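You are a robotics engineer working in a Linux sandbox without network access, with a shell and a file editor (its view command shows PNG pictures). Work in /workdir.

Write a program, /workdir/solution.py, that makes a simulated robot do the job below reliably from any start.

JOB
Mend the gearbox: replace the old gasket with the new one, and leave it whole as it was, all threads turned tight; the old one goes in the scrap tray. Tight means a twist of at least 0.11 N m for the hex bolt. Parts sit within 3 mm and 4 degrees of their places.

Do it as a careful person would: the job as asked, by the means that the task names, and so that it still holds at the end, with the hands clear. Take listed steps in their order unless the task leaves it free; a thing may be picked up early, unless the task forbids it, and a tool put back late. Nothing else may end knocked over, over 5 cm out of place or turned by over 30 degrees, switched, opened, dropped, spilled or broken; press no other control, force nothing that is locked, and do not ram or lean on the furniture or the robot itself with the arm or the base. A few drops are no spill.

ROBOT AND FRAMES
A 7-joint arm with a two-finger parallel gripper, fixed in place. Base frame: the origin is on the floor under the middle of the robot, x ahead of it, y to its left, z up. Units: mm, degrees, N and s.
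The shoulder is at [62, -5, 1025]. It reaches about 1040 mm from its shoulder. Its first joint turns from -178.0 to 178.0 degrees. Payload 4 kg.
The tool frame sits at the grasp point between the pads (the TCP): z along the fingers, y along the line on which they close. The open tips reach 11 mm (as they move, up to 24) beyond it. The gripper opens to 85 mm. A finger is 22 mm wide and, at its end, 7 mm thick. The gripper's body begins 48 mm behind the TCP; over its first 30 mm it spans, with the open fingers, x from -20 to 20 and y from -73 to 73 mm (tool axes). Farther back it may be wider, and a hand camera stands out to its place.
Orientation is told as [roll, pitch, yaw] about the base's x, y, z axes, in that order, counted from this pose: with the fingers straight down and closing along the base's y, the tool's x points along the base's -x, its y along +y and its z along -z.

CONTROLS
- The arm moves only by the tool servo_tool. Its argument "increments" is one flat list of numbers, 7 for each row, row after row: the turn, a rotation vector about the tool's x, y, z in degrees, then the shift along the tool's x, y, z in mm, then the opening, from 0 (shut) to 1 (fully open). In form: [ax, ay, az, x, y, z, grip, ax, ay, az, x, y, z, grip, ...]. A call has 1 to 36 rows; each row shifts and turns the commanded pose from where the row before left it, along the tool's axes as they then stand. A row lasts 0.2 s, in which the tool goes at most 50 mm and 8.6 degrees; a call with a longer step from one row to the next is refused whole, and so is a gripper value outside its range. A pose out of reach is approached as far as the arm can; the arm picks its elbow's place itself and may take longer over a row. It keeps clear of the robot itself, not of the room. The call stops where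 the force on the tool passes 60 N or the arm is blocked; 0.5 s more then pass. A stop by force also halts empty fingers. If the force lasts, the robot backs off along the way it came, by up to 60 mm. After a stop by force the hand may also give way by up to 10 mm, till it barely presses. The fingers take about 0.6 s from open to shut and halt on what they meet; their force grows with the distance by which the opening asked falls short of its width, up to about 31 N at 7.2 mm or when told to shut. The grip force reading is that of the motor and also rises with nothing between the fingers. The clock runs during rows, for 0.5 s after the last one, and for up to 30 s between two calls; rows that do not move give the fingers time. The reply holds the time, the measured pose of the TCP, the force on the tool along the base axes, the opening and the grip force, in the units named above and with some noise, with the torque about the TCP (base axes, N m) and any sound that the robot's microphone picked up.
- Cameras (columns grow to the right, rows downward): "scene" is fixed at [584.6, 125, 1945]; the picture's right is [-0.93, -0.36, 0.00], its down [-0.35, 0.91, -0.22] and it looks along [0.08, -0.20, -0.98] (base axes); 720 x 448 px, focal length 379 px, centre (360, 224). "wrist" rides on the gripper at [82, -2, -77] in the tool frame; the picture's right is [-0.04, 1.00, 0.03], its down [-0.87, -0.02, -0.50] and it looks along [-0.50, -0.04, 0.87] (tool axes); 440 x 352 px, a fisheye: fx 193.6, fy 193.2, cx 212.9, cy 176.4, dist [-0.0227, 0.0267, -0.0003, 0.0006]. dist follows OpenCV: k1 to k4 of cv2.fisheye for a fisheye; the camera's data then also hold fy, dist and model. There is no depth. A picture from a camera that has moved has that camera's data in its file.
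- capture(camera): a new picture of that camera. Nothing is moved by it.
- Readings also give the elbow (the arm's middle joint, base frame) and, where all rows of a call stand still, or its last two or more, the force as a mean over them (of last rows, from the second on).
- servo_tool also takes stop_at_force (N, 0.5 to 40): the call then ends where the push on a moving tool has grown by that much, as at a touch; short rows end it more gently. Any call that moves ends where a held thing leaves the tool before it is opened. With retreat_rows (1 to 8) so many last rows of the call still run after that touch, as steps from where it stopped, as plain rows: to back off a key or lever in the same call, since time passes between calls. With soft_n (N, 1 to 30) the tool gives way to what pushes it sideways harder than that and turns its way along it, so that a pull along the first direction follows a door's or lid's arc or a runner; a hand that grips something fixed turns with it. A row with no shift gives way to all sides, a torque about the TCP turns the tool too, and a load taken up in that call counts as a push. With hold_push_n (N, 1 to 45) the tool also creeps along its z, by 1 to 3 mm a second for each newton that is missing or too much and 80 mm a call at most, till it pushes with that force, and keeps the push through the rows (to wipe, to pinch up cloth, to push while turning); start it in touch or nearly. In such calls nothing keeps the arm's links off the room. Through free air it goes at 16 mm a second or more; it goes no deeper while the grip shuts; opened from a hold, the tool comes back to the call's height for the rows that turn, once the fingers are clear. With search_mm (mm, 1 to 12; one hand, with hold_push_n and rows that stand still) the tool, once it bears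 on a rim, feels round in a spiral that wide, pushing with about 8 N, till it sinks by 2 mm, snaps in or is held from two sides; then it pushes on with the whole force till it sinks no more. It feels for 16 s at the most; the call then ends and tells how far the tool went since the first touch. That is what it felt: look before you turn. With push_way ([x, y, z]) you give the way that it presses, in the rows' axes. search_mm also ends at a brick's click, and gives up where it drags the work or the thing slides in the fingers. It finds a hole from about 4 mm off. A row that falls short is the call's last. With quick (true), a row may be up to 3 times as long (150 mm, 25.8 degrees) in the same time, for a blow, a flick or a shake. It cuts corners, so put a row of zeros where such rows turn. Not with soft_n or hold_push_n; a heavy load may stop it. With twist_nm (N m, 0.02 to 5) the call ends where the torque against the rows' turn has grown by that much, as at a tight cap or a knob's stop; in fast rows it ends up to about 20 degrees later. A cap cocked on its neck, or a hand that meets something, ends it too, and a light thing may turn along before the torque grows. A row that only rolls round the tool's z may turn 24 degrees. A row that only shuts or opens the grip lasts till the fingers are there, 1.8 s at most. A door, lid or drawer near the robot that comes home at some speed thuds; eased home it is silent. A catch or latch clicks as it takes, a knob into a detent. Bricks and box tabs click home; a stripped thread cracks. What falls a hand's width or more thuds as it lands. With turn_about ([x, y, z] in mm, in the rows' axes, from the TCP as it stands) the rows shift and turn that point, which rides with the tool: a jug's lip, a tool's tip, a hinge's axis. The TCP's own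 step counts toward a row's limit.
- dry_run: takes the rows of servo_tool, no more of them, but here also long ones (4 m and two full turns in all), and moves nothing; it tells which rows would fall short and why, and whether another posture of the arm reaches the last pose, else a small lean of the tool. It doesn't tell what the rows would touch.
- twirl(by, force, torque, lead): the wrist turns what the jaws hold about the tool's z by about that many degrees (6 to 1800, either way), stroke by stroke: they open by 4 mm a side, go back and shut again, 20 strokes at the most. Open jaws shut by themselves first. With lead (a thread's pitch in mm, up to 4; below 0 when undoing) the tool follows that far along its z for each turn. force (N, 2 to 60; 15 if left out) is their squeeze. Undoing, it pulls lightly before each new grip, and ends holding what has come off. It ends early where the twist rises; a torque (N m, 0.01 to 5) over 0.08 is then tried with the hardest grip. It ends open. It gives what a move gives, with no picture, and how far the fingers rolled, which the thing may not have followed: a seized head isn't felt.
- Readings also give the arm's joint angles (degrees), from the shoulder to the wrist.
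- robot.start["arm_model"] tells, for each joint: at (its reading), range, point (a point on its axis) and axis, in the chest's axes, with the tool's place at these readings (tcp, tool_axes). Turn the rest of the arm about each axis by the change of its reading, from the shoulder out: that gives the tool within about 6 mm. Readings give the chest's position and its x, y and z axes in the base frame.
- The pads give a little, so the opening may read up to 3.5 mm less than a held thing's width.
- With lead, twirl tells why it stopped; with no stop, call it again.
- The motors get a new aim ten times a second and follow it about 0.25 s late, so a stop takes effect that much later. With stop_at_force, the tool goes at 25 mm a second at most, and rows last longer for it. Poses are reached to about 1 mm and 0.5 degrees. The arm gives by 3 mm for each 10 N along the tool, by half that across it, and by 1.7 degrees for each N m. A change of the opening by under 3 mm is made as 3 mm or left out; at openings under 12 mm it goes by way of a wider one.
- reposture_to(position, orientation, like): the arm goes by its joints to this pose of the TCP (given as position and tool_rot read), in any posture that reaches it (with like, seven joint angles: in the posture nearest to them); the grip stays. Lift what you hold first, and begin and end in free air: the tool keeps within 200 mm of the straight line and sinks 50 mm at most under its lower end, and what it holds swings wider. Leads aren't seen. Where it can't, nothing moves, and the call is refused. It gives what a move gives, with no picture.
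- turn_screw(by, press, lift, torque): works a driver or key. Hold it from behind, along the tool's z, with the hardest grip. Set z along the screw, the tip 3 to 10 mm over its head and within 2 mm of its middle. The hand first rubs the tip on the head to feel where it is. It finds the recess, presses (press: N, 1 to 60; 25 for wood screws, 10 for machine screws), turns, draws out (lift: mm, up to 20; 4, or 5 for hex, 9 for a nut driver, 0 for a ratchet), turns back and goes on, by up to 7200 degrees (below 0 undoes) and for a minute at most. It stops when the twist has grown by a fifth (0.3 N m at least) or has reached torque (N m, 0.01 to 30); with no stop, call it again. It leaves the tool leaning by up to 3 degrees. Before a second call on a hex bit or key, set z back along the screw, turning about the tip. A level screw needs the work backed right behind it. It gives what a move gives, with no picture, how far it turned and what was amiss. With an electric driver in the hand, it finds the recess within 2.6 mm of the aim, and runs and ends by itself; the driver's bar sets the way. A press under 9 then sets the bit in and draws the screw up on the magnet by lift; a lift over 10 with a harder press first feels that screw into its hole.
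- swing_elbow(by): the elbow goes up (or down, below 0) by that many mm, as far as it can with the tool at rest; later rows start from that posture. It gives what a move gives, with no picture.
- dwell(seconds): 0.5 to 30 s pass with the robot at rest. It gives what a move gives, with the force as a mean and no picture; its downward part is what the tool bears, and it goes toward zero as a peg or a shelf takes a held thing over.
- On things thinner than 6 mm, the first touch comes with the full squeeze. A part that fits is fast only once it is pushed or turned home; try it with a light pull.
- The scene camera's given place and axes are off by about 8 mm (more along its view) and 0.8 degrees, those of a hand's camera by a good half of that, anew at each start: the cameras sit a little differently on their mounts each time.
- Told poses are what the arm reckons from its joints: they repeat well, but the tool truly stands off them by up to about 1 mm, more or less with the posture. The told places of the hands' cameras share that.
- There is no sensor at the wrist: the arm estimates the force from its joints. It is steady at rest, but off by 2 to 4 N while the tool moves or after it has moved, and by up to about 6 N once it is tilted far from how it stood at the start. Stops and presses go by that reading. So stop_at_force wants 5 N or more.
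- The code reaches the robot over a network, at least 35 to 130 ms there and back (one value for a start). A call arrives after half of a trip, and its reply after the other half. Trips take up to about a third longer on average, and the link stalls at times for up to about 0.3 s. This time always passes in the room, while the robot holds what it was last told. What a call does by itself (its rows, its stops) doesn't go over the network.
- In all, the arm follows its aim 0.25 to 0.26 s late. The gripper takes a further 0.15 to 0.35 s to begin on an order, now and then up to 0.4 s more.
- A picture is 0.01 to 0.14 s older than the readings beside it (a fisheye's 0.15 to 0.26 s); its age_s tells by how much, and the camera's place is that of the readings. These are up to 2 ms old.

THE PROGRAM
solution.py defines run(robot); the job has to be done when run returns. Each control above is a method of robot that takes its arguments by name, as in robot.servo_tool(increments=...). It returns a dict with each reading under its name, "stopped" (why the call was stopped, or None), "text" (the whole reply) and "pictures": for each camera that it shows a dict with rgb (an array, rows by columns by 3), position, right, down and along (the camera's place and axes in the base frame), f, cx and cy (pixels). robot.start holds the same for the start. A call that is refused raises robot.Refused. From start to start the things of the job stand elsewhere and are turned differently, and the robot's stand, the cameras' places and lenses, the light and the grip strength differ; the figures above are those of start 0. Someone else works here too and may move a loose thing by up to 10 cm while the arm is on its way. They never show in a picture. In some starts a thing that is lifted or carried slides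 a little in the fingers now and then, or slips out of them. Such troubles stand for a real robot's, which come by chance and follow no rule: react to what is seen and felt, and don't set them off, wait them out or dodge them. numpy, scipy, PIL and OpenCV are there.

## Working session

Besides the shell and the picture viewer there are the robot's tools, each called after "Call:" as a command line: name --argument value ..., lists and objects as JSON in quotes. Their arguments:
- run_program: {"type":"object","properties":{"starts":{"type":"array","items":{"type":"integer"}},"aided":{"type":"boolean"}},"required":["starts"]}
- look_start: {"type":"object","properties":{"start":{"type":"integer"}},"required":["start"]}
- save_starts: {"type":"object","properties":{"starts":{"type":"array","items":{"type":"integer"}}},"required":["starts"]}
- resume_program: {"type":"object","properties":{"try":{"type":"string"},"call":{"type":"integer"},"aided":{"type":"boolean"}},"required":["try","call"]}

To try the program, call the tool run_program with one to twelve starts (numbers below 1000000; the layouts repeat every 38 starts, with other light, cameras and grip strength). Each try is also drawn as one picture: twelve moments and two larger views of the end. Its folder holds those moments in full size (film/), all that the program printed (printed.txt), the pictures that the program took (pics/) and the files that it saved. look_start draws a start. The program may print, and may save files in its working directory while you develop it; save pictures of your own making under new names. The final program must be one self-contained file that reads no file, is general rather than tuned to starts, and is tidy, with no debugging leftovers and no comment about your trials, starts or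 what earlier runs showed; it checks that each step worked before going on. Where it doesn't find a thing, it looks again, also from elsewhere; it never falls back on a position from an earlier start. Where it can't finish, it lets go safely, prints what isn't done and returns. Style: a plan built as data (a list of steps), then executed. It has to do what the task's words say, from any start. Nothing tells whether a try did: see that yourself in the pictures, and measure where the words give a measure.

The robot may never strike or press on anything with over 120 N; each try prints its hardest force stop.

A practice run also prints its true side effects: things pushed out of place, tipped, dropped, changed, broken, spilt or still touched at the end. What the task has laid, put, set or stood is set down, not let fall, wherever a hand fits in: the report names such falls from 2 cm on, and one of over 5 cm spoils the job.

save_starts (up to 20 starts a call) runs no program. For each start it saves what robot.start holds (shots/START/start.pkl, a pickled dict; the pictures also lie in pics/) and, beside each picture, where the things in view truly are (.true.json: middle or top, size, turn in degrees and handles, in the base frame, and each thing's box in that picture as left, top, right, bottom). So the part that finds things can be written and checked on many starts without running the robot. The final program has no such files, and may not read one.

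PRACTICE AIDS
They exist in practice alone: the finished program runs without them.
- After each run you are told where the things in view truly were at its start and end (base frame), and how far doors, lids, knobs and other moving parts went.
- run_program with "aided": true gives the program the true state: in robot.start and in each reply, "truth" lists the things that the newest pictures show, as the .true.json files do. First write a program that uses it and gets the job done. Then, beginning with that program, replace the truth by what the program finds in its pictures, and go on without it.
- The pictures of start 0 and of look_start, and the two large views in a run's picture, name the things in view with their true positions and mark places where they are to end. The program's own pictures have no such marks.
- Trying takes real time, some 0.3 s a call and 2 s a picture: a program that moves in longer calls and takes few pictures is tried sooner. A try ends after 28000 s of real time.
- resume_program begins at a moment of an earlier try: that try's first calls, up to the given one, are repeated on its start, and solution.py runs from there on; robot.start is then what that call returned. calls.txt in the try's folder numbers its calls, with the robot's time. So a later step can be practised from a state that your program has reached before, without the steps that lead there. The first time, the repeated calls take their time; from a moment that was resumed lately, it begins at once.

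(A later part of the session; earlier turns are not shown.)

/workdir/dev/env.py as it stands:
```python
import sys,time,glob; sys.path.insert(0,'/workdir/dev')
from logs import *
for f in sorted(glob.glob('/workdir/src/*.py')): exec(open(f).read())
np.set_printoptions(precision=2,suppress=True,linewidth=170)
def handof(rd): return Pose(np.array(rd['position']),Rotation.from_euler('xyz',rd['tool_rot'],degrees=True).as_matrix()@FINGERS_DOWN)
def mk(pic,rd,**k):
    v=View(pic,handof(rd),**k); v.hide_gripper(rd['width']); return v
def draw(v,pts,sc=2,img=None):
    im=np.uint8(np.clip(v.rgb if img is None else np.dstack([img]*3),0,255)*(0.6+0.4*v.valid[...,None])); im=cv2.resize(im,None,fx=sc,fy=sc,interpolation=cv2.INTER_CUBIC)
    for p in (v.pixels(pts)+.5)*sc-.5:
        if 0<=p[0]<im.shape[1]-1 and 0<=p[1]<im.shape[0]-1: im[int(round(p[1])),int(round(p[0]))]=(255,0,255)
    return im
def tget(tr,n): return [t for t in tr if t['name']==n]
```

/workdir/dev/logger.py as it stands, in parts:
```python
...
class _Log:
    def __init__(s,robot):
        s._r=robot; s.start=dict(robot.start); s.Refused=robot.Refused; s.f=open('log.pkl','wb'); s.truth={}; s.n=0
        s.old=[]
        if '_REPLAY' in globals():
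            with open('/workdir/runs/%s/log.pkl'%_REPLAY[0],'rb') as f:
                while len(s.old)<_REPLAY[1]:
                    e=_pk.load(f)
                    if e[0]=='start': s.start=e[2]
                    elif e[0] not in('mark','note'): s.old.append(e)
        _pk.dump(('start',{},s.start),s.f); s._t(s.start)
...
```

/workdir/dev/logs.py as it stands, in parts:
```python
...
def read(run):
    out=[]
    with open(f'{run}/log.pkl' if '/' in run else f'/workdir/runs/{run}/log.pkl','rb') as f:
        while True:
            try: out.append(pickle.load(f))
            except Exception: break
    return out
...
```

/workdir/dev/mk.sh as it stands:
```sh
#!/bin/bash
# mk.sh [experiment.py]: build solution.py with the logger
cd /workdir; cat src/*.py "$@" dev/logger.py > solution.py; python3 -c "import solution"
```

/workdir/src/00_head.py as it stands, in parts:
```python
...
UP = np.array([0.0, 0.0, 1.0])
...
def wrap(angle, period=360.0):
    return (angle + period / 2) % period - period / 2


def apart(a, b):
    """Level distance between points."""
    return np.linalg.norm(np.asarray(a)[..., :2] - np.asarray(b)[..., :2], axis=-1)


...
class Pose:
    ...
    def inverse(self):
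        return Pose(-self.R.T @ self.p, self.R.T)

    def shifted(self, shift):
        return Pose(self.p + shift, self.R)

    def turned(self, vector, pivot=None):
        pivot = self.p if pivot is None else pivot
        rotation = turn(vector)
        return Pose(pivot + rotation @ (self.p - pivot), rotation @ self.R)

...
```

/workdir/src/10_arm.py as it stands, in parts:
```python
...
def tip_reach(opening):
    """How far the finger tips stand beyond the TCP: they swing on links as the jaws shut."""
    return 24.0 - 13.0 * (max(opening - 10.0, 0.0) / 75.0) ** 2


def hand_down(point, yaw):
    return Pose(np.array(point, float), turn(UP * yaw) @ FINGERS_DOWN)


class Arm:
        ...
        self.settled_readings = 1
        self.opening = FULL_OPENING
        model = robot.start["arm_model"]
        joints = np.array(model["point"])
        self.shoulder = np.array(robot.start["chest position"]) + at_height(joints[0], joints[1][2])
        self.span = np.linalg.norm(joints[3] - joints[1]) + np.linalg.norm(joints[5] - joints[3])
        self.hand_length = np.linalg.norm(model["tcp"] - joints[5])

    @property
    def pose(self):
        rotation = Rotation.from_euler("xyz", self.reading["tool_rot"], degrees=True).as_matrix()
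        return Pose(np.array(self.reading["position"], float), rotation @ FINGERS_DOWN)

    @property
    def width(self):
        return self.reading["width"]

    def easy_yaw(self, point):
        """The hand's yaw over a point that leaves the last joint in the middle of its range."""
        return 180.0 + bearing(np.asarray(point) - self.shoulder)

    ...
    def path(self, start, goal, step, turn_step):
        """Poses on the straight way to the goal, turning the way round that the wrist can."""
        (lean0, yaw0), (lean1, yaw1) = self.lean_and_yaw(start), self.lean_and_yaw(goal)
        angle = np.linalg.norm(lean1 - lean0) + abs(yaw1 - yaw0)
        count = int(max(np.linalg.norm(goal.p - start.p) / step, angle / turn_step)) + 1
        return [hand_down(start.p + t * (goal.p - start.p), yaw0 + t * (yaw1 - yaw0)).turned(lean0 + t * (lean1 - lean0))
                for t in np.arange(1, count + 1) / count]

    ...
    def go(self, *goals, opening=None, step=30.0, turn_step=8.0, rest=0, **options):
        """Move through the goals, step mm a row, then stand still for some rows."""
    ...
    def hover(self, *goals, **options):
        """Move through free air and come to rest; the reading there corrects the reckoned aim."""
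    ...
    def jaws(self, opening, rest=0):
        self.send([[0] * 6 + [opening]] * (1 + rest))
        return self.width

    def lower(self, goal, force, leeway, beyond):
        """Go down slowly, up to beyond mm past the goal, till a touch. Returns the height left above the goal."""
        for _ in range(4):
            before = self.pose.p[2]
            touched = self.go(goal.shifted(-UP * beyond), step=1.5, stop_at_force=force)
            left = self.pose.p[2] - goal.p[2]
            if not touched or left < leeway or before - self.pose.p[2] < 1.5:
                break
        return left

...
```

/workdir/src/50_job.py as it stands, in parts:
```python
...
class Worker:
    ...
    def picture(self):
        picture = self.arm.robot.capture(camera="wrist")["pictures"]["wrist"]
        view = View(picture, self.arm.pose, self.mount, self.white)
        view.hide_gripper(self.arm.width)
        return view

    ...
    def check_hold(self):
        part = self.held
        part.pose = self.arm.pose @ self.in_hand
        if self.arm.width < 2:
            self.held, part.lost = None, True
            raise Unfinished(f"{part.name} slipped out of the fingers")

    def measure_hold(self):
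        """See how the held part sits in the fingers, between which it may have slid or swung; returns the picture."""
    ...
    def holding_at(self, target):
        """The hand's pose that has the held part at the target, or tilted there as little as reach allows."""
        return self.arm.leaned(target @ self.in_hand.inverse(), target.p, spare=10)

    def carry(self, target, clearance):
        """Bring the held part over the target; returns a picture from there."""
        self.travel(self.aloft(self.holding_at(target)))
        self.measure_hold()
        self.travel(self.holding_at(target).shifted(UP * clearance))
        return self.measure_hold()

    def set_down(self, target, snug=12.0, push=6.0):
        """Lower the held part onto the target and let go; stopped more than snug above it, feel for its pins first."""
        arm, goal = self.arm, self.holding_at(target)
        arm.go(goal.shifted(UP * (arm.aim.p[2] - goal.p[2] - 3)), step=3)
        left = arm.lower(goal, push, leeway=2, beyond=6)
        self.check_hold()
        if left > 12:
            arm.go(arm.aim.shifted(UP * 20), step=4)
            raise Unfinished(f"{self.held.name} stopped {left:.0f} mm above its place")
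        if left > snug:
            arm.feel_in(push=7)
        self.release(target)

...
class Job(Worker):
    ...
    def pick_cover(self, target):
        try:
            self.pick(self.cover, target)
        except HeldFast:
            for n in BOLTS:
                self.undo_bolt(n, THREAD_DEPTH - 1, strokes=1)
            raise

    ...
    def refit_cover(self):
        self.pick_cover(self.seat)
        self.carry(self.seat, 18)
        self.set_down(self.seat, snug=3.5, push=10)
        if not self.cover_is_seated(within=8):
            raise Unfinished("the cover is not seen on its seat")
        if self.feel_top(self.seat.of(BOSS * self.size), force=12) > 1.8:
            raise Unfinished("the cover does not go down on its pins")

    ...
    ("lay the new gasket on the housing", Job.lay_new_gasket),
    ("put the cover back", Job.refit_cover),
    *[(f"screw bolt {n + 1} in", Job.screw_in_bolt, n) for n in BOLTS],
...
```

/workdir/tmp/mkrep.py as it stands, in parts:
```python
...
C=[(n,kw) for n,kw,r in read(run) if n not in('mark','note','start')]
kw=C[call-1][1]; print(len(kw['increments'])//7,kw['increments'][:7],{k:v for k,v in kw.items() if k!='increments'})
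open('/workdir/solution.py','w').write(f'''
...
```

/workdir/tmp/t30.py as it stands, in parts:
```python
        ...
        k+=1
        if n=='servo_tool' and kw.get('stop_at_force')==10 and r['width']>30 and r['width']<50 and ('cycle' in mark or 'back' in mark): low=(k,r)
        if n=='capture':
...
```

```bash
cd /workdir; python3 - <<'E'
exec(open('/workdir/dev/env.py').read())
k=0
for n,kw,r in read('056_start55'):
    if n in('mark','note','start'): continue
    k+=1
    if 199<k<226 or k>432:
        if n=='capture': print(k,'   ',[(t['name'][0],*[int(v) for v in t['centre']],int(t['yaw']),t['tilt']) for t in r['truth'] if t['name'] in('side cover','hex bolt','new gasket')])
        else: print(k,r['position'],r['contact_force'],r['width'],r.get('heard',''),(r['stopped'] or '')[:30])
E
```

```text
200     [('n', 540, -32, 846, -91, 0), ('s', 552, -32, 886, -91, 0), ('h', 591, 31, 878, 94, 0), ('h', 507, 32, 877, -83, 0), ('h', 585, -86, 878, -101, 0), ('h', 510, -86, 878, 77, 0)]
201 [549.0, -28.6, 913.2] [0.0, 1.9, -4.5] 40.3  
202     [('n', 540, -32, 846, -91, 0), ('s', 552, -32, 885, -91, 0), ('h', 591, 31, 877, 94, 0), ('h', 507, 32, 877, -83, 0), ('h', 585, -86, 877, -101, 0), ('h', 511, -86, 877, 77, 0)]
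203 [549.0, -28.6, 913.0] [-0.1, 1.9, -4.5] 40.3  
204 [549.4, -29.2, 897.2] [-1.8, 0.9, -3.6] 40.3  
205 [549.4, -28.9, 895.2] [-0.6, 1.7, 3.4] 40.3  
206 [549.5, -28.9, 895.2] [0.0, 1.3, 1.6] 68.4  
207 [549.7, -28.8, 895.3] [-0.3, 1.7, 0.4] 68.4  
208     [('n', 540, -32, 846, -91, 0), ('s', 552, -33, 867, -91, 0), ('h', 592, 30, 866, 95, 0), ('h', 508, 32, 866, -83, 0), ('h', 585, -87, 866, -104, 0), ('h', 511, -86, 866, 77, 0)]
209 [549.6, -28.8, 895.1] [-0.4, 1.4, 0.5] 40.3  
210 [549.4, -28.5, 914.9] [-0.6, 2.2, -2.7] 40.0  
211     [('n', 540, -32, 846, -91, 0), ('s', 552, -32, 886, -91, 0), ('h', 592, 31, 879, 95, 0), ('h', 508, 32, 878, -83, 0), ('h', 585, -86, 878, -104, 0), ('h', 511, -85, 878, 77, 0)]
212 [549.6, -28.8, 913.3] [-0.3, 2.4, -2.6] 40.0  
213     [('n', 540, -32, 846, -91, 0), ('s', 552, -33, 884, -91, 0), ('h', 592, 31, 877, 95, 0), ('h', 508, 32, 876, -83, 0), ('h', 585, -87, 876, -104, 0), ('h', 511, -85, 876, 77, 0)]
214 [549.4, -28.7, 914.1] [-1.0, 3.0, -1.8] 40.0  
215 [549.2, -28.9, 907.5] [-1.1, 1.5, -1.2] 40.0  
216 [549.1, -29.0, 901.0] [0.2, 1.6, -2.0] 40.0  
217 [549.1, -29.0, 896.3] [-0.8, 0.8, 0.1] 40.0  
218 [549.1, -28.7, 894.6] [-0.5, 2.0, 1.0] 68.4  
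219 [549.2, -28.7, 894.7] [0.7, 1.0, 0.9] 68.4  
220     [('n', 540, -32, 846, -91, 0), ('s', 552, -33, 867, -91, 0), ('h', 592, 30, 866, 95, 0), ('h', 508, 32, 866, -83, 0), ('h', 585, -87, 866, -103, 0), ('h', 511, -86, 866, 77, 0)]
221 [548.9, -28.8, 894.8] [0.6, -0.4, 0.7] 40.3  
222 [548.9, -27.6, 911.4] [0.0, 1.2, -10.0] 39.3  
223     [('n', 540, -32, 853, -91, 0), ('s', 552, -32, 874, -91, 0), ('h', 592, 30, 866, 95, 0), ('h', 508, 32, 866, -83, 0), ('h', 585, -87, 866, -104, 0), ('h', 511, -86, 866, 77, 0)]
224 [549.9, -28.5, 927.6] [-0.9, 1.5, -0.2] 29.6  stopped in row 4: the held thi
225     [('n', 541, -32, 846, -91, 0), ('s', 552, -33, 867, -91, 0), ('h', 592, 30, 866, 95, 0), ('h', 508, 32, 866, -75, 0), ('h', 585, -87, 866, -104, 0), ('h', 511, -86, 866, 77, 0)]
433 [547.1, -28.7, 914.8] [-1.9, 0.7, -4.5] 40.0  
434     [('n', 540, -33, 863, -91, 0), ('s', 551, -33, 884, -91, 0), ('h', 591, 30, 876, 123, 0), ('h', 507, 31, 876, -101, 0), ('h', 584, -87, 876, -102, 0), ('h', 510, -86, 877, 61, 0)]
435 [547.8, -29.1, 915.4] [-1.4, 1.2, -3.3] 40.0  
436 [548.8, -28.5, 909.5] [-1.4, 0.5, -3.5] 40.0  
437 [548.3, -28.3, 909.8] [-0.4, 0.1, -1.8] 68.4  
438 [549.8, -28.5, 894.4] [-0.3, 1.4, 1.2] 68.4  
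439     [('n', 540, -33, 846, -91, 0), ('s', 552, -33, 867, -91, 0), ('h', 592, 30, 866, 133, 0), ('h', 508, 32, 866, -107, 0), ('h', 585, -87, 866, -101, 0), ('h', 511, -86, 866, 62, 0)]
440 [549.1, -28.4, 894.8] [-0.4, 0.5, 1.7] 40.3  
441 [549.5, -28.9, 916.5] [-0.1, 1.4, -2.1] 40.0  
442     [('n', 540, -36, 866, -91, 6), ('s', 552, -34, 887, -91, 6), ('h', 592, 29, 872, 136, 6), ('h', 508, 30, 873, -103, 6), ('h', 585, -88, 885, -101, 6), ('h', 511, -86, 885, 62, 6)]
443 [545.4, -30.1, 913.6] [-0.5, 1.1, -4.4] 40.0  
444     [('n', 540, -32, 863, -91, 3), ('s', 551, -32, 884, -91, 3), ('h', 591, 31, 878, 136, 3), ('h', 506, 33, 874, -103, 3), ('h', 584, -86, 879, -101, 3), ('h', 510, -84, 875, 62, 3)]
445 [546.3, -30.9, 914.3] [-1.9, 2.6, -4.2] 40.0  
446 [548.7, -30.4, 898.0] [-0.5, 0.2, -4.7] 40.0  
447 [549.1, -30.6, 896.8] [-1.3, -0.5, 1.9] 40.0  
448 [549.1, -30.5, 896.8] [-1.1, -0.6, -0.8] 68.4  
449 [549.7, -28.1, 895.1] [-1.2, 3.5, 0.6] 68.4  
450     [('n', 541, -33, 846, -91, 0), ('s', 552, -33, 867, -91, 0), ('h', 592, 30, 866, 142, 0), ('h', 508, 32, 866, -103, 0), ('h', 585, -87, 866, -95, 0), ('h', 511, -86, 866, 82, 0)]
451 [549.4, -28.1, 894.7] [-1.0, 0.9, 0.2] 40.3  
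452 [550.3, -29.4, 916.7] [-1.9, -1.0, -2.0] 40.0  
453     [('n', 541, -37, 867, -91, 6), ('s', 553, -35, 887, -91, 6), ('h', 592, 28, 872, 148, 6), ('h', 508, 29, 874, -99, 6), ('h', 586, -88, 884, -95, 6), ('h', 512, -87, 885, 82, 6)]
454 [548.0, -30.8, 913.2] [-1.5, -0.7, -3.1] 40.0  
455     [('n', 539, -31, 863, -91, 2), ('s', 551, -32, 883, -91, 2), ('h', 590, 32, 877, 148, 2), ('h', 506, 33, 878, -99, 2), ('h', 585, -85, 874, -95, 2), ('h', 511, -84, 874, 82, 2)]
456 [548.3, -31.4, 914.5] [-0.7, 0.2, -4.0] 40.0  
457 [548.3, -30.6, 898.9] [-0.4, 0.8, -2.1] 40.0  
458 [548.6, -30.7, 896.8] [1.1, 1.7, 2.2] 40.0  
459 [548.4, -30.8, 896.7] [1.0, 1.5, 0.8] 68.4  
460 [549.8, -28.2, 894.9] [-1.2, 0.6, -0.5] 68.4  
461     [('n', 540, -33, 846, -91, 0), ('s', 552, -33, 867, -91, 0), ('h', 592, 30, 866, 149, 0), ('h', 508, 32, 866, -99, 0), ('h', 585, -87, 866, -94, 0), ('h', 511, -86, 866, 82, 0)]
462 [549.0, -28.7, 894.9] [-2.2, 1.3, -0.4] 40.3  
463 [549.1, -28.0, 912.5] [-1.6, 0.9, -5.1] 40.0  
464     [('n', 542, -36, 865, -91, 6), ('s', 553, -34, 886, -91, 6), ('h', 593, 28, 873, 149, 6), ('h', 509, 30, 871, -95, 6), ('h', 586, -88, 885, -95, 6), ('h', 512, -86, 883, 81, 6)]
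465 [548.2, -29.6, 912.8] [-0.7, 1.6, -3.8] 40.0  
466     [('n', 540, -32, 861, -91, 1), ('s', 551, -32, 882, -91, 1), ('h', 591, 31, 875, 149, 1), ('h', 507, 33, 874, -95, 1), ('h', 584, -85, 875, -95, 1), ('h', 510, -83, 874, 81, 1)]
467 [549.2, -30.4, 915.2] [-1.1, 1.8, -4.6] 40.0  
468 [549.4, -30.4, 900.9] [0.6, 1.0, -1.8] 40.0  
469 [549.5, -30.5, 897.4] [1.2, -0.6, 0.6] 40.0  
470 [549.4, -30.4, 896.3] [-0.3, 0.5, 2.4] 68.4  
471 [548.9, -28.0, 895.5] [1.4, 1.6, -0.1] 68.4  
472     [('n', 541, -32, 846, -91, 0), ('s', 552, -33, 867, -91, 0), ('h', 592, 30, 866, 149, 0), ('h', 508, 32, 866, -95, 0), ('h', 585, -87, 866, -94, 0), ('h', 511, -86, 866, 82, 0)]
473 [549.0, -28.1, 895.3] [0.7, 1.3, 0.2] 40.3  
474 [549.6, -27.7, 913.7] [-0.5, 1.1, -2.0] 40.0  
475     [('n', 541, -35, 863, -91, 6), ('s', 553, -33, 884, -91, 6), ('h', 593, 28, 871, 149, 6), ('h', 508, 31, 869, -88, 6), ('h', 586, -87, 882, -94, 6), ('h', 512, -85, 881, 82, 6)]
476 [549.6, -31.4, 916.3] [-0.4, 0.1, -5.4] 40.0  
477     [('n', 540, -33, 865, -91, 0), ('s', 552, -33, 886, -91, 0), ('h', 592, 29, 878, 149, 0), ('h', 507, 32, 878, -88, 0), ('h', 585, -87, 878, -94, 0), ('h', 511, -85, 878, 82, 0)]
478 [549.8, -30.3, 915.5] [-0.2, 0.4, -5.2] 40.0  
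479 [549.0, -30.1, 908.7] [0.0, 0.4, -4.6] 40.0  
480 [549.0, -29.8, 902.1] [-2.3, 0.9, -1.2] 40.0  
481 [549.3, -30.3, 897.4] [-1.0, 0.4, 2.3] 40.0  
482 [549.3, -30.2, 897.4] [-0.8, 1.0, 2.2] 68.4  
483 [549.3, -28.1, 895.1] [-0.1, 2.6, 0.4] 68.4  
484     [('n', 540, -32, 846, -91, 0), ('s', 552, -33, 867, -91, 0), ('h', 592, 30, 866, 149, 0), ('h', 508, 32, 866, -80, 0), ('h', 585, -87, 866, -93, 0), ('h', 511, -86, 866, 59, 0)]
485 [548.9, -28.5, 894.9] [-0.3, 1.3, 1.3] 40.3  
486 [549.4, -28.0, 915.0] [-0.6, 2.1, -5.5] 40.0  
487     [('n', 540, -35, 864, -91, 6), ('s', 552, -33, 885, -91, 6), ('h', 592, 29, 870, 151, 6), ('h', 508, 30, 872, -79, 6), ('h', 586, -87, 882, -93, 6), ('h', 512, -85, 883, 59, 6)]
488 [548.2, -30.5, 914.7] [-1.2, 1.1, -2.7] 40.0  
489     [('n', 540, -32, 864, -91, 0), ('s', 552, -32, 885, -91, 0), ('h', 592, 31, 877, 151, 0), ('h', 508, 31, 877, -79, 0), ('h', 586, -86, 877, -93, 0), ('h', 512, -84, 877, 59, 0)]
490 [548.7, -31.0, 915.6] [-0.4, -0.1, -3.0] 40.0  
491 [548.5, -31.0, 899.0] [-0.9, -0.5, -1.1] 40.0  
492 [548.8, -31.2, 897.1] [0.0, 0.9, 0.4] 40.0  
493 [548.7, -30.9, 895.5] [1.2, 0.8, 0.2] 68.4  
494 [549.1, -28.3, 895.3] [-2.8, -0.5, 0.2] 68.4  
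495     [('n', 541, -33, 846, -91, 0), ('s', 552, -33, 867, -91, 0), ('h', 592, 30, 866, 149, 0), ('h', 508, 32, 866, -86, 0), ('h', 585, -87, 866, -99, 0), ('h', 511, -86, 866, 59, 0)]
496 [549.0, -28.2, 895.2] [-2.5, -0.1, 1.0] 40.3  
497 [549.8, -28.8, 916.2] [-2.2, 0.4, -1.1] 40.0  
498     [('n', 539, -36, 866, -91, 6), ('s', 552, -34, 886, -91, 6), ('h', 591, 29, 870, 154, 6), ('h', 508, 30, 874, -86, 6), ('h', 586, -88, 882, -99, 6), ('h', 512, -87, 886, 60, 6)]
499 [547.4, -29.8, 913.8] [0.1, -0.2, -4.0] 40.0  
500     [('n', 540, -33, 863, -91, 1), ('s', 552, -33, 884, -91, 1), ('h', 591, 30, 875, 158, 1), ('h', 508, 32, 875, -86, 1), ('h', 585, -86, 876, -99, 1), ('h', 512, -85, 877, 60, 1)]
501 [548.0, -30.6, 914.5] [-1.2, 0.0, -3.7] 40.0  
502 [547.5, -30.3, 898.0] [-1.7, -0.2, -2.1] 40.0  
503 [547.8, -30.3, 897.1] [-0.9, 1.4, 1.1] 40.0  
504 [547.8, -30.4, 897.1] [-1.1, 0.9, 0.4] 68.4  
505 [549.0, -28.7, 895.5] [-0.3, 2.2, 0.9] 68.4  
506     [('n', 540, -33, 846, -91, 0), ('s', 552, -33, 867, -91, 0), ('h', 592, 30, 866, 158, 0), ('h', 508, 32, 866, -85, 0), ('h', 585, -87, 866, -92, 0), ('h', 511, -86, 866, 60, 0)]
507 [549.0, -28.9, 895.2] [-0.3, 1.6, 0.8] 40.3  
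508 [549.7, -29.6, 915.5] [-1.6, 0.0, -1.3] 40.0  
509     [('n', 540, -36, 865, -91, 6), ('s', 552, -34, 886, -91, 6), ('h', 592, 28, 871, 162, 6), ('h', 508, 29, 872, -80, 6), ('h', 586, -88, 883, -92, 6), ('h', 512, -87, 884, 60, 6)]
510 [549.2, -29.8, 941.4] [-1.5, 0.5, -4.2] 40.0  
511     [('n', 541, -31, 891, -91, 0), ('s', 553, -31, 912, -91, 0), ('h', 592, 32, 904, 162, 0), ('h', 508, 33, 903, -80, 0), ('h', 586, -85, 904, -92, 0), ('h', 512, -83, 904, 60, 0)]
512 [548.1, -30.7, 941.8] [-0.9, 0.6, -3.1] 40.0  
513 [547.9, -30.6, 898.1] [-0.7, 2.1, -2.6] 40.0  
514 [548.3, -30.6, 896.7] [-0.5, 1.3, 3.5] 40.0  
515 [548.3, -30.6, 896.7] [-1.6, 1.5, 1.8] 68.4  
516 [548.7, -28.6, 894.9] [0.3, -0.1, 2.0] 68.4  
517     [('n', 540, -32, 846, -91, 0), ('s', 552, -33, 867, -91, 0), ('h', 592, 30, 866, 162, 0), ('h', 508, 32, 866, -101, 0), ('h', 585, -87, 866, -92, 0), ('h', 511, -86, 866, 60, 0)]
518 [548.9, -28.6, 894.8] [-0.5, 0.3, -0.1] 40.3  
519 [549.1, -28.3, 914.3] [-1.4, 2.1, -1.6] 40.0  
520     [('n', 540, -35, 864, -91, 6), ('s', 552, -33, 885, -91, 6), ('h', 592, 29, 870, 164, 6), ('h', 508, 29, 871, -101, 6), ('h', 585, -87, 882, -92, 6), ('h', 511, -86, 884, 60, 6)]
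521 [548.5, -30.4, 915.7] [-0.3, 3.4, -2.3] 40.0  
522     [('n', 541, -33, 865, -91, 1), ('s', 552, -33, 886, -91, 1), ('h', 592, 31, 878, 164, 1), ('h', 508, 31, 878, -101, 1), ('h', 586, -86, 879, -92, 1), ('h', 512, -85, 878, 61, 1)]
523 [548.7, -30.5, 914.3] [0.5, 1.7, -2.6] 40.0  
524 [548.7, -30.7, 908.1] [-0.2, 0.9, -2.7] 40.0  
525 [548.8, -30.7, 908.2] [-0.2, 1.3, 0.8] 68.4  
526 [549.0, -28.6, 895.2] [0.5, 1.4, -0.9] 68.4  
527     [('n', 540, -33, 846, -91, 0), ('s', 552, -33, 867, -91, 0), ('h', 592, 30, 866, 163, 0), ('h', 508, 32, 866, -104, 0), ('h', 585, -87, 866, -95, 0), ('h', 511, -86, 866, 63, 0)]
528 [548.9, -28.6, 895.4] [0.2, 1.5, -0.7] 40.3  
529 [549.2, -28.7, 913.6] [-0.2, -1.5, -0.7] 40.0  
530     [('n', 541, -37, 866, -91, 6), ('s', 553, -35, 887, -91, 6), ('h', 593, 28, 872, 166, 6), ('h', 509, 30, 871, -101, 6), ('h', 586, -88, 885, -96, 6), ('h', 512, -87, 884, 63, 6)]
531 [545.9, -29.2, 913.6] [0.6, -0.5, -3.8] 40.0  
532     [('n', 540, -31, 862, -91, 3), ('s', 550, -31, 884, -91, 3), ('h', 591, 32, 878, 166, 3), ('h', 507, 34, 874, -101, 3), ('h', 584, -85, 878, -95, 3), ('h', 510, -83, 874, 63, 3)]
533 [546.5, -30.7, 915.4] [0.7, 0.3, -2.9] 40.0  
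534 [548.6, -30.8, 899.8] [2.3, 2.3, -2.0] 40.0  
535 [549.0, -30.6, 897.2] [0.1, 1.5, 1.9] 40.0  
536 [549.1, -30.7, 897.3] [1.0, 1.3, 0.9] 68.4  
537 [549.2, -28.3, 895.3] [0.5, 1.6, -0.6] 68.4  
538     [('n', 540, -33, 846, -91, 0), ('s', 552, -33, 867, -91, 0), ('h', 592, 30, 866, -156, 0), ('h', 508, 32, 866, -84, 0), ('h', 585, -87, 866, -142, 0), ('h', 511, -86, 866, 78, 0)]
539 [549.0, -28.3, 895.4] [0.5, 1.3, -0.9] 40.3  
540 [549.1, -28.9, 915.5] [0.2, 0.7, -2.1] 40.0  
541     [('n', 539, -32, 864, -91, 3), ('s', 552, -32, 884, -91, 3), ('h', 592, 30, 874, -156, 3), ('h', 508, 32, 879, -84, 3), ('h', 585, -87, 874, -142, 3), ('h', 511, -85, 878, 78, 3)]
542 [547.8, -30.1, 915.5] [-0.2, 1.3, -2.4] 40.0  
543     [('n', 540, -33, 865, -91, 2), ('s', 552, -34, 885, -91, 2), ('h', 592, 29, 879, -156, 2), ('h', 508, 31, 880, -84, 2), ('h', 585, -88, 876, -142, 2), ('h', 511, -87, 876, 78, 2)]
544 [547.7, -30.1, 915.2] [-0.2, 1.0, -1.9] 40.0  
545 [547.5, -28.3, 900.2] [-1.8, 0.4, -2.0] 40.0  
546 [548.2, -29.0, 897.4] [-0.5, -0.8, 3.4] 40.0  
547 [548.2, -28.9, 897.4] [-0.5, -0.6, 0.7] 68.4  
548 [549.9, -28.1, 895.6] [-1.0, 2.4, 0.3] 68.4  
549     [('n', 540, -33, 846, -91, 0), ('s', 552, -33, 867, -91, 0), ('h', 592, 30, 866, -156, 0), ('h', 508, 32, 866, -93, 0), ('h', 585, -87, 866, -133, 0), ('h', 511, -86, 866, 79, 0)]
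550 [549.5, -27.8, 895.3] [-2.0, 3.0, -0.4] 40.3  
551 [548.7, -27.3, 913.9] [-0.8, 1.8, -0.9] 40.0  
552     [('n', 540, -35, 864, -91, 6), ('s', 552, -33, 884, -91, 6), ('h', 591, 30, 869, -153, 6), ('h', 507, 31, 870, -91, 6), ('h', 584, -87, 881, -134, 6), ('h', 510, -85, 882, 78, 6)]
553 [549.0, -31.2, 915.7] [1.5, 1.0, -3.8] 40.0  
554     [('n', 541, -34, 865, -91, 0), ('s', 553, -34, 886, -91, 0), ('h', 592, 30, 878, -153, 0), ('h', 508, 31, 877, -91, 0), ('h', 585, -87, 878, -133, 0), ('h', 511, -86, 878, 78, 0)]
555 [549.0, -29.7, 915.7] [1.2, 0.1, -3.2] 40.0  
556 [548.9, -29.6, 899.7] [-0.2, 1.7, -2.1] 39.5  
557 [549.3, -30.1, 898.8] [-2.3, 2.2, 3.0] 39.5  
558 [549.3, -30.1, 898.9] [-1.0, 2.3, -0.4] 68.1  
559 [549.2, -29.0, 895.2] [-0.2, 0.7, 0.7] 68.1  
560     [('n', 541, -32, 846, -91, 0), ('s', 552, -33, 867, -91, 0), ('h', 592, 30, 866, -154, 0), ('h', 508, 32, 866, -110, 0), ('h', 585, -87, 866, -159, 0), ('h', 511, -86, 866, 70, 0)]
561 [549.0, -29.2, 895.1] [-1.5, -0.5, 0.6] 40.3  
562 [548.7, -28.5, 914.7] [-0.3, 1.0, -3.3] 40.0  
563     [('n', 539, -35, 866, -91, 6), ('s', 552, -33, 886, -91, 6), ('h', 591, 29, 870, -152, 6), ('h', 507, 30, 874, -111, 6), ('h', 585, -88, 882, -159, 6), ('h', 510, -87, 885, 71, 6)]
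564 [548.5, -30.3, 914.4] [-1.0, 1.1, -3.5] 40.0  
565     [('n', 541, -32, 864, -91, 0), ('s', 552, -32, 885, -91, 0), ('h', 592, 32, 877, -152, 0), ('h', 508, 32, 877, -110, 0), ('h', 586, -86, 878, -158, 0), ('h', 512, -86, 877, 71, 0)]
566 [547.9, -31.1, 914.0] [-0.6, 1.9, -3.3] 40.0  
567 [548.2, -31.2, 907.3] [0.1, 2.0, -0.5] 40.0  
568 [548.2, -30.9, 900.6] [-0.9, -0.1, -2.8] 40.0  
569 [548.2, -31.3, 896.1] [0.0, 0.5, 1.7] 40.0  
570 [548.3, -31.3, 896.2] [-0.2, 0.1, 0.2] 68.4  
571 [549.0, -28.7, 895.5] [-1.0, 1.2, -1.1] 68.4  
572     [('n', 540, -33, 846, -91, 0), ('s', 552, -33, 867, -91, 0), ('h', 592, 30, 866, -140, 0), ('h', 508, 32, 866, -109, 0), ('h', 585, -87, 866, -165, 0), ('h', 511, -86, 866, 71, 0)]
573 [548.8, -28.4, 895.3] [-1.0, 1.2, -1.2] 40.3  
574 [549.5, -29.8, 916.4] [-0.2, 0.3, -3.9] 40.0  
575     [('n', 540, -37, 866, -91, 6), ('s', 552, -35, 886, -91, 6), ('h', 592, 28, 871, -139, 6), ('h', 507, 28, 873, -100, 6), ('h', 585, -89, 883, -166, 6), ('h', 511, -87, 885, 72, 6)]
576 [548.8, -29.9, 913.8] [-0.4, 1.1, -3.2] 40.0  
577     [('n', 541, -32, 864, -91, 0), ('s', 552, -32, 885, -91, 0), ('h', 592, 32, 876, -138, 0), ('h', 508, 32, 876, -100, 0), ('h', 586, -86, 877, -165, 0), ('h', 512, -85, 877, 72, 0)]
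578 [548.2, -30.0, 914.9] [0.3, 1.9, -4.1] 40.0  
579 [548.5, -29.7, 898.3] [-1.2, 1.4, -2.5] 40.0  
580 [548.7, -29.6, 897.2] [0.6, 2.4, 3.5] 40.0  
581 [548.6, -29.6, 897.4] [-1.2, 0.6, 1.6] 68.4  
582 [549.2, -28.8, 895.4] [-0.4, 0.9, -1.0] 68.4  
583     [('n', 541, -33, 846, -91, 0), ('s', 552, -33, 867, -91, 0), ('h', 592, 30, 866, -159, 0), ('h', 508, 32, 866, 16, 0), ('h', 585, -87, 866, -165, 0), ('h', 511, -86, 866, 73, 0)]
584 [548.9, -28.0, 894.7] [0.1, 0.7, -0.9] 40.3  
585 [549.6, -29.7, 916.9] [-0.9, -0.6, -4.9] 40.0  
586     [('n', 540, -37, 867, -91, 6), ('s', 552, -35, 887, -91, 6), ('h', 592, 28, 872, -155, 6), ('h', 508, 28, 874, 15, 6), ('h', 585, -88, 884, -165, 6), ('h', 511, -87, 886, 74, 6)]
587 [548.5, -29.5, 913.7] [-1.6, 0.8, -2.0] 40.0  
588     [('n', 540, -32, 863, -91, 0), ('s', 552, -32, 884, -91, 0), ('h', 592, 32, 876, -155, 0), ('h', 508, 32, 876, 15, 0), ('h', 585, -85, 876, -165, 0), ('h', 511, -84, 876, 74, 0)]
589 [548.0, -30.2, 914.1] [-2.0, 0.4, -2.4] 40.0  
590 [548.7, -29.8, 897.7] [0.8, 2.0, 0.5] 40.0  
591 [548.6, -30.2, 896.3] [0.0, 2.0, 3.2] 40.0  
592 [548.6, -30.1, 896.4] [0.5, 1.6, 2.1] 68.4  
593 [549.1, -28.1, 895.4] [-0.6, -0.1, 1.2] 68.4  
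594     [('n', 540, -33, 846, -91, 0), ('s', 552, -33, 867, -91, 0), ('h', 592, 30, 866, -111, 0), ('h', 508, 32, 866, 5, 0), ('h', 585, -87, 866, 121, 0), ('h', 511, -86, 866, 96, 0)]
595 [549.1, -28.2, 895.1] [-0.7, 0.1, 1.3] 40.3  
596 [548.7, -29.1, 916.9] [-0.3, -0.6, -2.0] 40.0  
597     [('n', 539, -36, 867, -91, 6), ('s', 552, -34, 887, -91, 6), ('h', 592, 28, 871, -111, 6), ('h', 507, 30, 874, 28, 6), ('h', 585, -88, 883, 116, 6), ('h', 511, -87, 886, 97, 6)]
598 [548.7, -30.0, 940.1] [-0.9, 1.4, -3.1] 40.0  
599     [('n', 541, -33, 889, -91, 0), ('s', 553, -33, 910, -91, 0), ('h', 593, 32, 902, -111, 0), ('h', 508, 32, 902, 29, 0), ('h', 586, -86, 903, 116, 0), ('h', 513, -85, 903, 98, 0)]
600 [547.7, -30.0, 942.1] [1.3, 0.9, -3.3] 40.0  
601 [548.2, -30.3, 898.3] [-0.5, 1.0, -3.0] 40.0  
602 [548.0, -30.1, 896.9] [-0.5, 0.0, 0.5] 40.0  
603 [548.0, -30.1, 897.0] [-0.8, 0.5, 0.4] 68.4  
604 [549.4, -28.8, 895.4] [-0.6, 1.2, -1.2] 68.4  
605     [('n', 540, -33, 846, -91, 0), ('s', 552, -33, 867, -91, 0), ('h', 592, 30, 866, -111, 0), ('h', 508, 32, 866, 36, 0), ('h', 585, -87, 866, 106, 0), ('h', 511, -86, 866, 134, 0)]
606 [549.0, -28.4, 895.5] [-1.4, 2.2, -0.3] 40.3  
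607 [549.4, -28.4, 914.7] [-1.7, 1.6, -2.4] 40.0  
608     [('n', 539, -35, 865, -91, 6), ('s', 552, -34, 885, -91, 6), ('h', 591, 28, 869, -108, 6), ('h', 508, 30, 872, 36, 6), ('h', 585, -88, 881, 106, 6), ('h', 511, -86, 884, 135, 6)]
609 [548.1, -30.1, 915.0] [-0.2, 0.7, -3.7] 40.0  
610     [('n', 540, -32, 864, -91, 0), ('s', 552, -32, 885, -91, 0), ('h', 592, 31, 877, -108, 0), ('h', 508, 32, 877, 36, 0), ('h', 585, -86, 877, 106, 0), ('h', 512, -85, 877, 135, 0)]
611 [548.2, -31.6, 915.7] [0.8, -0.8, -4.4] 40.0  
612 [548.5, -31.4, 909.6] [-0.1, -0.2, -4.6] 40.0  
613 [548.5, -31.3, 909.7] [-0.4, -0.7, 0.4] 68.4  
614 [549.4, -28.3, 895.1] [0.0, 0.3, 2.6] 68.4  
615     [('n', 540, -33, 846, -91, 0), ('s', 552, -33, 867, -91, 0), ('h', 592, 30, 866, -107, 0), ('h', 508, 32, 866, 36, 0), ('h', 585, -87, 866, 101, 0), ('h', 511, -86, 866, 121, 0)]
616 [549.1, -28.5, 894.7] [-0.1, -0.3, 2.5] 40.3  
617 [549.9, -28.9, 916.4] [0.9, 2.8, -1.5] 40.0  
618     [('n', 540, -36, 866, -91, 6), ('s', 552, -34, 887, -91, 6), ('h', 592, 28, 871, -105, 6), ('h', 509, 30, 874, 36, 6), ('h', 585, -88, 883, 101, 6), ('h', 512, -86, 885, 120, 6)]
619 [545.1, -30.3, 914.1] [-1.3, 2.2, -4.1] 40.0  
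620     [('n', 540, -33, 863, -91, 3), ('s', 551, -33, 885, -91, 3), ('h', 590, 31, 879, -104, 3), ('h', 507, 32, 874, 36, 3), ('h', 584, -86, 879, 101, 3), ('h', 511, -85, 875, 120, 3)]
621 [545.2, -30.3, 913.9] [-0.1, 2.0, -4.9] 40.0  
622 [547.7, -30.8, 898.3] [-0.6, 1.5, -3.0] 40.0  
623 [548.5, -30.7, 896.6] [0.3, 0.9, 3.7] 40.0  
624 [548.6, -30.5, 896.7] [-0.4, 0.1, 0.4] 68.4  
625 [549.4, -28.7, 895.6] [-0.1, 1.3, -1.2] 68.4  
626     [('n', 540, -33, 846, -91, 0), ('s', 552, -33, 867, -91, 0), ('h', 592, 30, 866, -104, 0), ('h', 508, 32, 866, 46, 0), ('h', 585, -87, 866, 104, 0), ('h', 511, -86, 866, 118, 0)]
627 [549.1, -28.7, 895.4] [-1.3, 1.7, -1.8] 40.3  
628 [549.1, -28.6, 914.5] [-0.7, 1.7, -2.4] 40.0  
629     [('n', 539, -36, 865, -91, 6), ('s', 552, -34, 885, -91, 6), ('h', 592, 29, 869, -104, 6), ('h', 508, 29, 872, 45, 6), ('h', 585, -88, 882, 105, 6), ('h', 511, -87, 884, 119, 6)]
630 [548.2, -32.4, 915.6] [-1.2, 0.7, -4.5] 40.0  
631     [('n', 540, -33, 865, -91, 2), ('s', 552, -33, 886, -91, 2), ('h', 592, 29, 880, -106, 2), ('h', 508, 31, 880, 46, 2), ('h', 586, -87, 876, 105, 2), ('h', 512, -86, 876, 119, 2)]
632 [548.2, -32.6, 914.4] [0.3, -0.5, -3.6] 40.0  
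633 [548.2, -31.2, 898.7] [-0.1, -0.3, -3.5] 40.0  
634 [548.4, -31.2, 897.0] [-1.7, 0.1, 3.0] 40.0  
635 [548.2, -31.1, 897.1] [-1.2, -0.8, -0.7] 68.4  
636 [549.4, -28.1, 894.9] [0.0, 0.2, -0.7] 68.4  
637     [('n', 540, -33, 846, -91, 0), ('s', 552, -33, 867, -91, 0), ('h', 592, 30, 866, -46, 0), ('h', 508, 32, 866, 48, 0), ('h', 585, -87, 866, 98, 0), ('h', 511, -86, 866, 140, 0)]
638 [549.0, -28.5, 894.7] [-0.3, 1.1, -0.6] 40.3  
639 [549.7, -28.9, 915.6] [0.5, -0.2, 0.2] 40.0  
```

```bash
cd /workdir && cat > tmp/t31.py <<'E'
exec(open('/workdir/dev/env.py').read())
import os
for d in sorted(glob.glob('/workdir/runs/04[369]_*')+glob.glob('/workdir/runs/038_*')+glob.glob('/workdir/runs/051_*')):
    if not os.path.exists(d+'/log.pkl'): continue
    last=None; mark=''; low=None; res=None
    for n,kw,r in read(d):
        if n=='mark': mark=r; continue
        if n in('note','start'): continue
        if n=='servo_tool' and kw.get('stop_at_force') and 30<r['width']<50 and kw['increments'][5]>0.5 and ('cycle' in mark or 'cover back' in mark): low=r
        if n=='capture' and 'truth' in r:
            tr=r['truth']
            if low and last and tget(tr,'side cover'):
                c=tget(tr,'side cover')[0]; c0=tget(last,'side cover')[0]; out=[]; zs=[]
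                for b in tget(tr,'hex bolt'):
                    a=[x for x in tget(last,'hex bolt') if apart(x['centre'],b['centre'])<8]
                    if b['tilt']>20: out.append('OUT')
                    elif a: out.append(int(wrap(b['yaw']-a[0]['yaw']))); zs.append(b['centre'][2]-c['centre'][2]-a[0]['centre'][2]+c0['centre'][2])
                print(d[14:].replace('_start','/'),'d%.0f'%np.median(zs),'off%.0f'%apart(c['centre'],c0['centre']),'t%d'%c0['tilt'],*out,end=' | '); break
            low=None; last=tr
E
python3 tmp/t31.py 2>/dev/null
```

```text
038/12 d4 off1 t3 -5 0 11 -1 | 038/14 d7 off0 t1 -53 2 20 -2 | 038/22 d6 off1 t2 -19 51 8 23 | 038/33 d6 off1 t1 -3 51 | 043/16 d6 off1 t4 4 101 1 11 | 043/17 d6 off1 t1 -75 2 | 043/18 d6 off2 t1 14 -8 4 -119 | 043/19 d6 off0 t2 -10 6 | 043/23 d6 off0 t1 0 -3 0 | 043/25 d8 off1 t2 -22 -1 42 10 | 043/37 d6 off2 t3 9 -1 1 -59 | 046/115 d8 off0 t0 0 -12 | 046/116 d8 off0 t1 OUT 0 1 | 046/64 d7 off0 t2 -10 34 1 | 046/65 d6 off1 t2 3 5 71 -34 | 046/66 d8 off1 t1 0 13 1 9 | 046/67 d8 off0 t1 -26 1 103 -6 | 046/69 d6 off1 t2 1 0 3 0 | 046/70 d6 off0 t2 174 -13 2 -92 | 046/72 d6 off0 t0 0 0 1 0 | 046/73 d6 off1 t1 0 1 -9 11 | 046/74 d8 off2 t2 -100 1 -14 16 | 049/41 d8 off1 t1 0 -5 | 049/42 d7 off1 t0 15 42 2 10 | 049/43 d6 off1 t2 -10 1 17 0 | 049/45 d7 off0 t2 -10 0 -1 -1 | 049/46 d8 off1 t1 14 17 -10 -16 | 049/47 d6 off1 t3 10 -25 36 83 | 049/48 dnan off2 t1 OUT | 049/49 d5 off1 t2 1 -111 | 049/50 d6 off0 t3 1 8 | 049/51 d7 off0 t1 67 -1 62 -31 | 049/53 d6 off1 t3 1 OUT 113 -3 | 051/33 d7 off1 t0 0 16 | 051/44 d8 off1 t0 25 0 -8 2 | 051/48 d6 off1 t0 1 1 6 | 051/53 d5 off1 t1 OUT OUT -12 14 | 051/54 d6 off1 t0 -2 -2 27 -24 | 051/55 d7 off1 t0 0 0 0 0 | 
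```

```bash
cd /workdir && cat > tmp/ex29.py <<'E'

def _dip(job,how):
    arm,L=job.arm,job.arm.robot
    seat=job.seat
    if not how.get('first'):
        job.measure_hold(); arm.hover(job.holding_at(seat).shifted(UP*18),step=5)
    before=dict(L.truth); goal=job.holding_at(seat)
    arm.go(goal.shifted(UP*15),step=3)
    if 'slow' in how:
        arm.go(goal.shifted(UP*11),step=1.5); arm.go(goal.shifted(UP*4),step=how['slow'])
    arm.lower(goal,10,leeway=2,beyond=2)
    arm.jaws(68)
    grip=seat@hand_down(job.grip.point+UP*(tip_reach(job.grip.width)-how.get('next',8)),job.grip.yaw)
    arm.go(grip,step=3)
    job.picture(); out=[]; bad=False
    for b in L.truth['hex bolt']:
        a=[x for x in before['hex bolt'] if apart(x['centre'],b['centre'])<8]
        if b['tilt']>20: out.append('OUT'); bad=True
        elif a: out.append(int(wrap(b['yaw']-a[0]['yaw'])))
    print(how['n'],*out,end=' | ')
    arm.jaws(0); job.in_hand=arm.pose.inverse()@seat
    arm.go(grip.shifted(UP*5),grip.shifted(UP*9).turned(seat.R[:,0]*3,seat.p),grip.shifted(UP*14).turned(seat.R[:,0]*3,seat.p),grip.shifted(UP*24),step=3)
    return bad
def _cycle(job):
    job.pick_cover(job.seat); job.carry(job.seat,18)
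    H=[dict(n='slow',slow=0.2,first=1)]+[dict(n='slow',slow=0.2)]*7+[dict(n='base')]*8
    for how in H:
        if _dip(job,how): break
PLAN=PLAN[:12]+[('cycle',_cycle)]
ATTEMPTS=1
_REPLAY=('051_start53',225)
E
dev/mk.sh tmp/ex29.py
```

```text
(no output)
```

Call:
resume_program --try "051_start53" --call 225 --aided true

```text
start 53: the program ran to its end; ended at 980 s after 157 calls; force stops 0; side effects: gc cover is still touched; picture: runs/057_start53/film.png
truly, at the start (base frame, mm): new gasket middle [659.0, 249.0, 816.0], turned 63.0 degrees; side cover middle [639.0, -63.0, 877.0], turned -87.0 degrees; hex bolt middle [676.0, 4.0, 869.0], turned -87.0 degrees; hex bolt middle [590.0, 0.0, 869.0], turned -87.0 degrees; hex bolt middle [676.0, -116.0, 869.0], turned 124.0 degrees; hex bolt middle [600.0, -120.0, 870.0], turned -162.0 degrees; old gasket middle [627.0, -64.0, 855.0], turned -87.0 degrees; scrap top [687.0, -301.0, 804.0], turned -80.0 degrees; bolt block middle [601.0, 102.0, 818.0], turned -108.0 degrees; scrap tray middle [687.0, -301.0, 815.0], turned -80.0 degrees
truly, at the end (base frame, mm): new gasket middle [628.0, -63.0, 877.0], turned -87.0 degrees; side cover middle [639.0, -63.0, 899.0], turned -87.0 degrees; hex bolt middle [591.0, 0.0, 889.0], turned -53.0 degrees; hex bolt middle [678.0, -116.0, 892.0], turned 163.0 degrees; hex bolt middle [601.0, -120.0, 889.0], turned -95.0 degrees; old gasket middle [676.0, -303.0, 805.0], turned -79.0 degrees; scrap top [687.0, -301.0, 804.0], turned -80.0 degrees; bolt block middle [601.0, 102.0, 818.0], turned -108.0 degrees; scrap tray middle [687.0, -301.0, 815.0], turned -80.0 degrees; gasket rest middle [638.0, 244.0, 807.0], turned -119.0 degrees
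slow 2 0 0 2 | slow 1 -2 | slow 15 11 | slow 60 -15 | slow 2 3 | slow 0 0 | slow 0 -1 | slow -1 1 | base -2 -1 | base 0 0 | base -5 0 | base 1 1 | base -10 36 | base -38 1 | base 2 22 | base 0 3 | The gearbox is mended.
```

```bash
cd /workdir && python3 - <<'E'
import re
p='src/10_arm.py'; s=open(p).read()
s=s.replace('''    def easy_yaw(self, point):''','''    @property
    def emptied(self):
        return self.width < 2 or "left the tool" in (self.reading["stopped"] or "")

    def easy_yaw(self, point):''')
s=s.replace('''    def lower(self, goal, force, leeway, beyond):''','''    def lower(self, goal, force, leeway, beyond, step=1.5):''')
s=s.replace("goal.shifted(-UP * beyond), step=1.5, stop_at_force=force)","goal.shifted(-UP * beyond), step=step, stop_at_force=force)")
open(p,'w').write(s)
p='src/50_job.py'; s=open(p).read()
s=s.replace("def set_down(self, target, snug=12.0, push=6.0):","def set_down(self, target, snug=12.0, push=6.0, step=1.5):")
s=s.replace("left = arm.lower(goal, push, leeway=2, beyond=6)","left = arm.lower(goal, push, leeway=2, beyond=6, step=step)")
s=s.replace("self.set_down(self.seat, snug=3.5, push=10)","self.set_down(self.seat, snug=3.5, push=10, step=0.6)")
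open(p,'w').write(s)
E
python3 dev/trace.py 051_start48 'cycle' -q | tail -22 | cut -c1-200; python3 - <<'E'
exec(open('/workdir/dev/env.py').read())
for run in ('043_start19','043_start25','046_start116','046_start66','046_start70','049_start51','051_start55','051_start48'):
    prev=None;k=0
    for n,kw,r in read(run):
        if n in('mark','note','start'): continue
        k+=1
        if n=='servo_tool':
            if prev and ('left' in (r['stopped'] or '') or (prev['width']>4 and r['width']<prev['width']-3 and pk['increments'][-1]==0 and kw['increments'][-1]==0)):
                print(run,k,prev['position'],r['position'],prev['width'],r['width'],len(kw['increments'])//7,(r['stopped'] or '')[:48],r.get('heard'))
            prev,pk=r,kw
E
```

```text
    fit the cover v1 f6 sh 0.70 moved 2.0 tilt 0.3 err [-0.9  0.  -2.2] -0.1 ttilt 0
    fit the cover v1 f3 sh 0.76 moved 0.3 tilt 0.1 err [-0.9 -0.5 -0.9] 0.0 ttilt 0
     lower -0.1
     trouble Unfinished('stopped in row 2: the held thing left the tool; the commanded pose is now the measured one')
     lower -5.9
## 12 cycle 0 @ 281
    fit the cover v1 f3 sh 0.17 moved 1.6 tilt 0.0 err [129.5 180.9 -56.3] 101.2 ttilt 0
    fit the cover v2 f6 sh 0.91 moved 1.9 tilt 1.2 err [-1.4 -1.6 -1. ] 1.0 ttilt 0
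    fit the cover v2 f6 sh 0.76 moved 8.8 tilt 6.4 err [-10.4  10.    1.7] 177.5 ttilt 0
    fit the cover v2 f6 sh 0.17 moved 8.3 tilt 5.6 err [175.2 373.1 -56.1] -88.5 ttilt 0
    fit the cover v2 f6 sh 0.21 moved 8.3 tilt 5.6 err [182.4 379.5 -55.4] 101.8 ttilt 0
    fit the cover v2 f6 sh 0.16 moved 12.2 tilt 9.2 err [182.4 358.6 -42. ] 83.3 ttilt 0
    fit the cover v2 f6 sh 0.15 moved 10.9 tilt 8.7 err [175.6 355.3 -43.6] -94.0 ttilt 0
    fit the cover v2 f6 sh 0.44 moved 5.5 tilt 3.8 err [-63.9  69.6 -20.6] -67.1 ttilt 0
    fit the cover v2 f6 sh 0.41 moved 8.3 tilt 4.3 err [-56.6  80.4 -18.6] 108.6 ttilt 0
    fit the cover v2 f6 sh 0.36 moved 9.9 tilt 3.0 err [-7.7  9.6  1.2] 177.2 ttilt 0
    fit the cover v2 f6 sh 0.99 moved 2.9 tilt 2.0 err [ 0.2 -2.8 -1. ] 0.5 ttilt 0
    fit the cover v2 f6 sh 0.74 moved 1.3 tilt 1.4 err [-0.3 -0.7  0.5] 0.6 ttilt 0
    fit the cover v1 f3 sh 0.73 moved 0.9 tilt 0.5 err [-0.6 -0.5 -0.2] 1.1 ttilt 0
     lower 0.1
     trouble Unfinished('stopped in row 2: the held thing left the tool; the commanded pose is now the measured one')
     lower 15.9
043_start19 160 [831.0, -90.0, 850.0] [831.7, -89.2, 871.6] 40.1 0.0 8 stopped in row 6: the held thing left the tool;  None
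043_start25 187 [692.4, 250.9, 833.1] [692.4, 250.8, 865.1] 7.6 0.0 9 stopped in row 9: the held thing left the tool;  None
046_start116 155 [849.7, -42.5, 963.1] [782.3, -147.0, 962.4] 41.0 0.0 23 stopped in row 10: the held thing left the tool; thud
046_start66 165 [520.7, -27.3, 876.5] [520.7, -27.0, 906.5] 22.7 0.0 8 stopped in row 8: the held thing left the tool;  None
046_start70 128 [550.8, 58.5, 891.1] [551.2, 58.4, 912.0] 39.6 0.0 8 stopped in row 6: the held thing left the tool;  None
049_start51 129 [561.9, -93.0, 927.7] [561.8, -93.6, 959.3] 39.7 0.0 5 stopped in row 4: the held thing left the tool;  None
051_start55 261 [549.1, -28.6, 894.3] [549.6, -28.2, 924.4] 40.3 0.0 9 stopped in row 9: the held thing left the tool;  None
051_start48 275 [606.0, 21.2, 916.8] [608.6, 18.4, 959.8] 40.0 30.0 4 stopped in row 2: the held thing left the tool;  None
051_start48 276 [608.6, 18.4, 959.8] [738.0, 194.1, 956.3] 30.0 0.0 17  None
051_start48 309 [606.6, 22.0, 917.7] [608.4, 18.4, 958.0] 39.6 22.4 4 stopped in row 2: the held thing left the tool;  None
051_start48 310 [608.4, 18.4, 958.0] [608.0, 19.3, 958.2] 22.4 0.0 5  None
```

```bash
cd /workdir && python3 - <<'E'
p='src/50_job.py'; s=open(p).read()
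s=s.replace("        if self.arm.width < 2:\n            self.held, part.lost","        if self.arm.emptied:\n            self.held, part.lost")
open(p,'w').write(s)
E
grep -n emptied src/*.py; dev/mk.sh
```

```text
src/10_arm.py:43:    def emptied(self):
src/50_job.py:138:        if self.arm.emptied:
```

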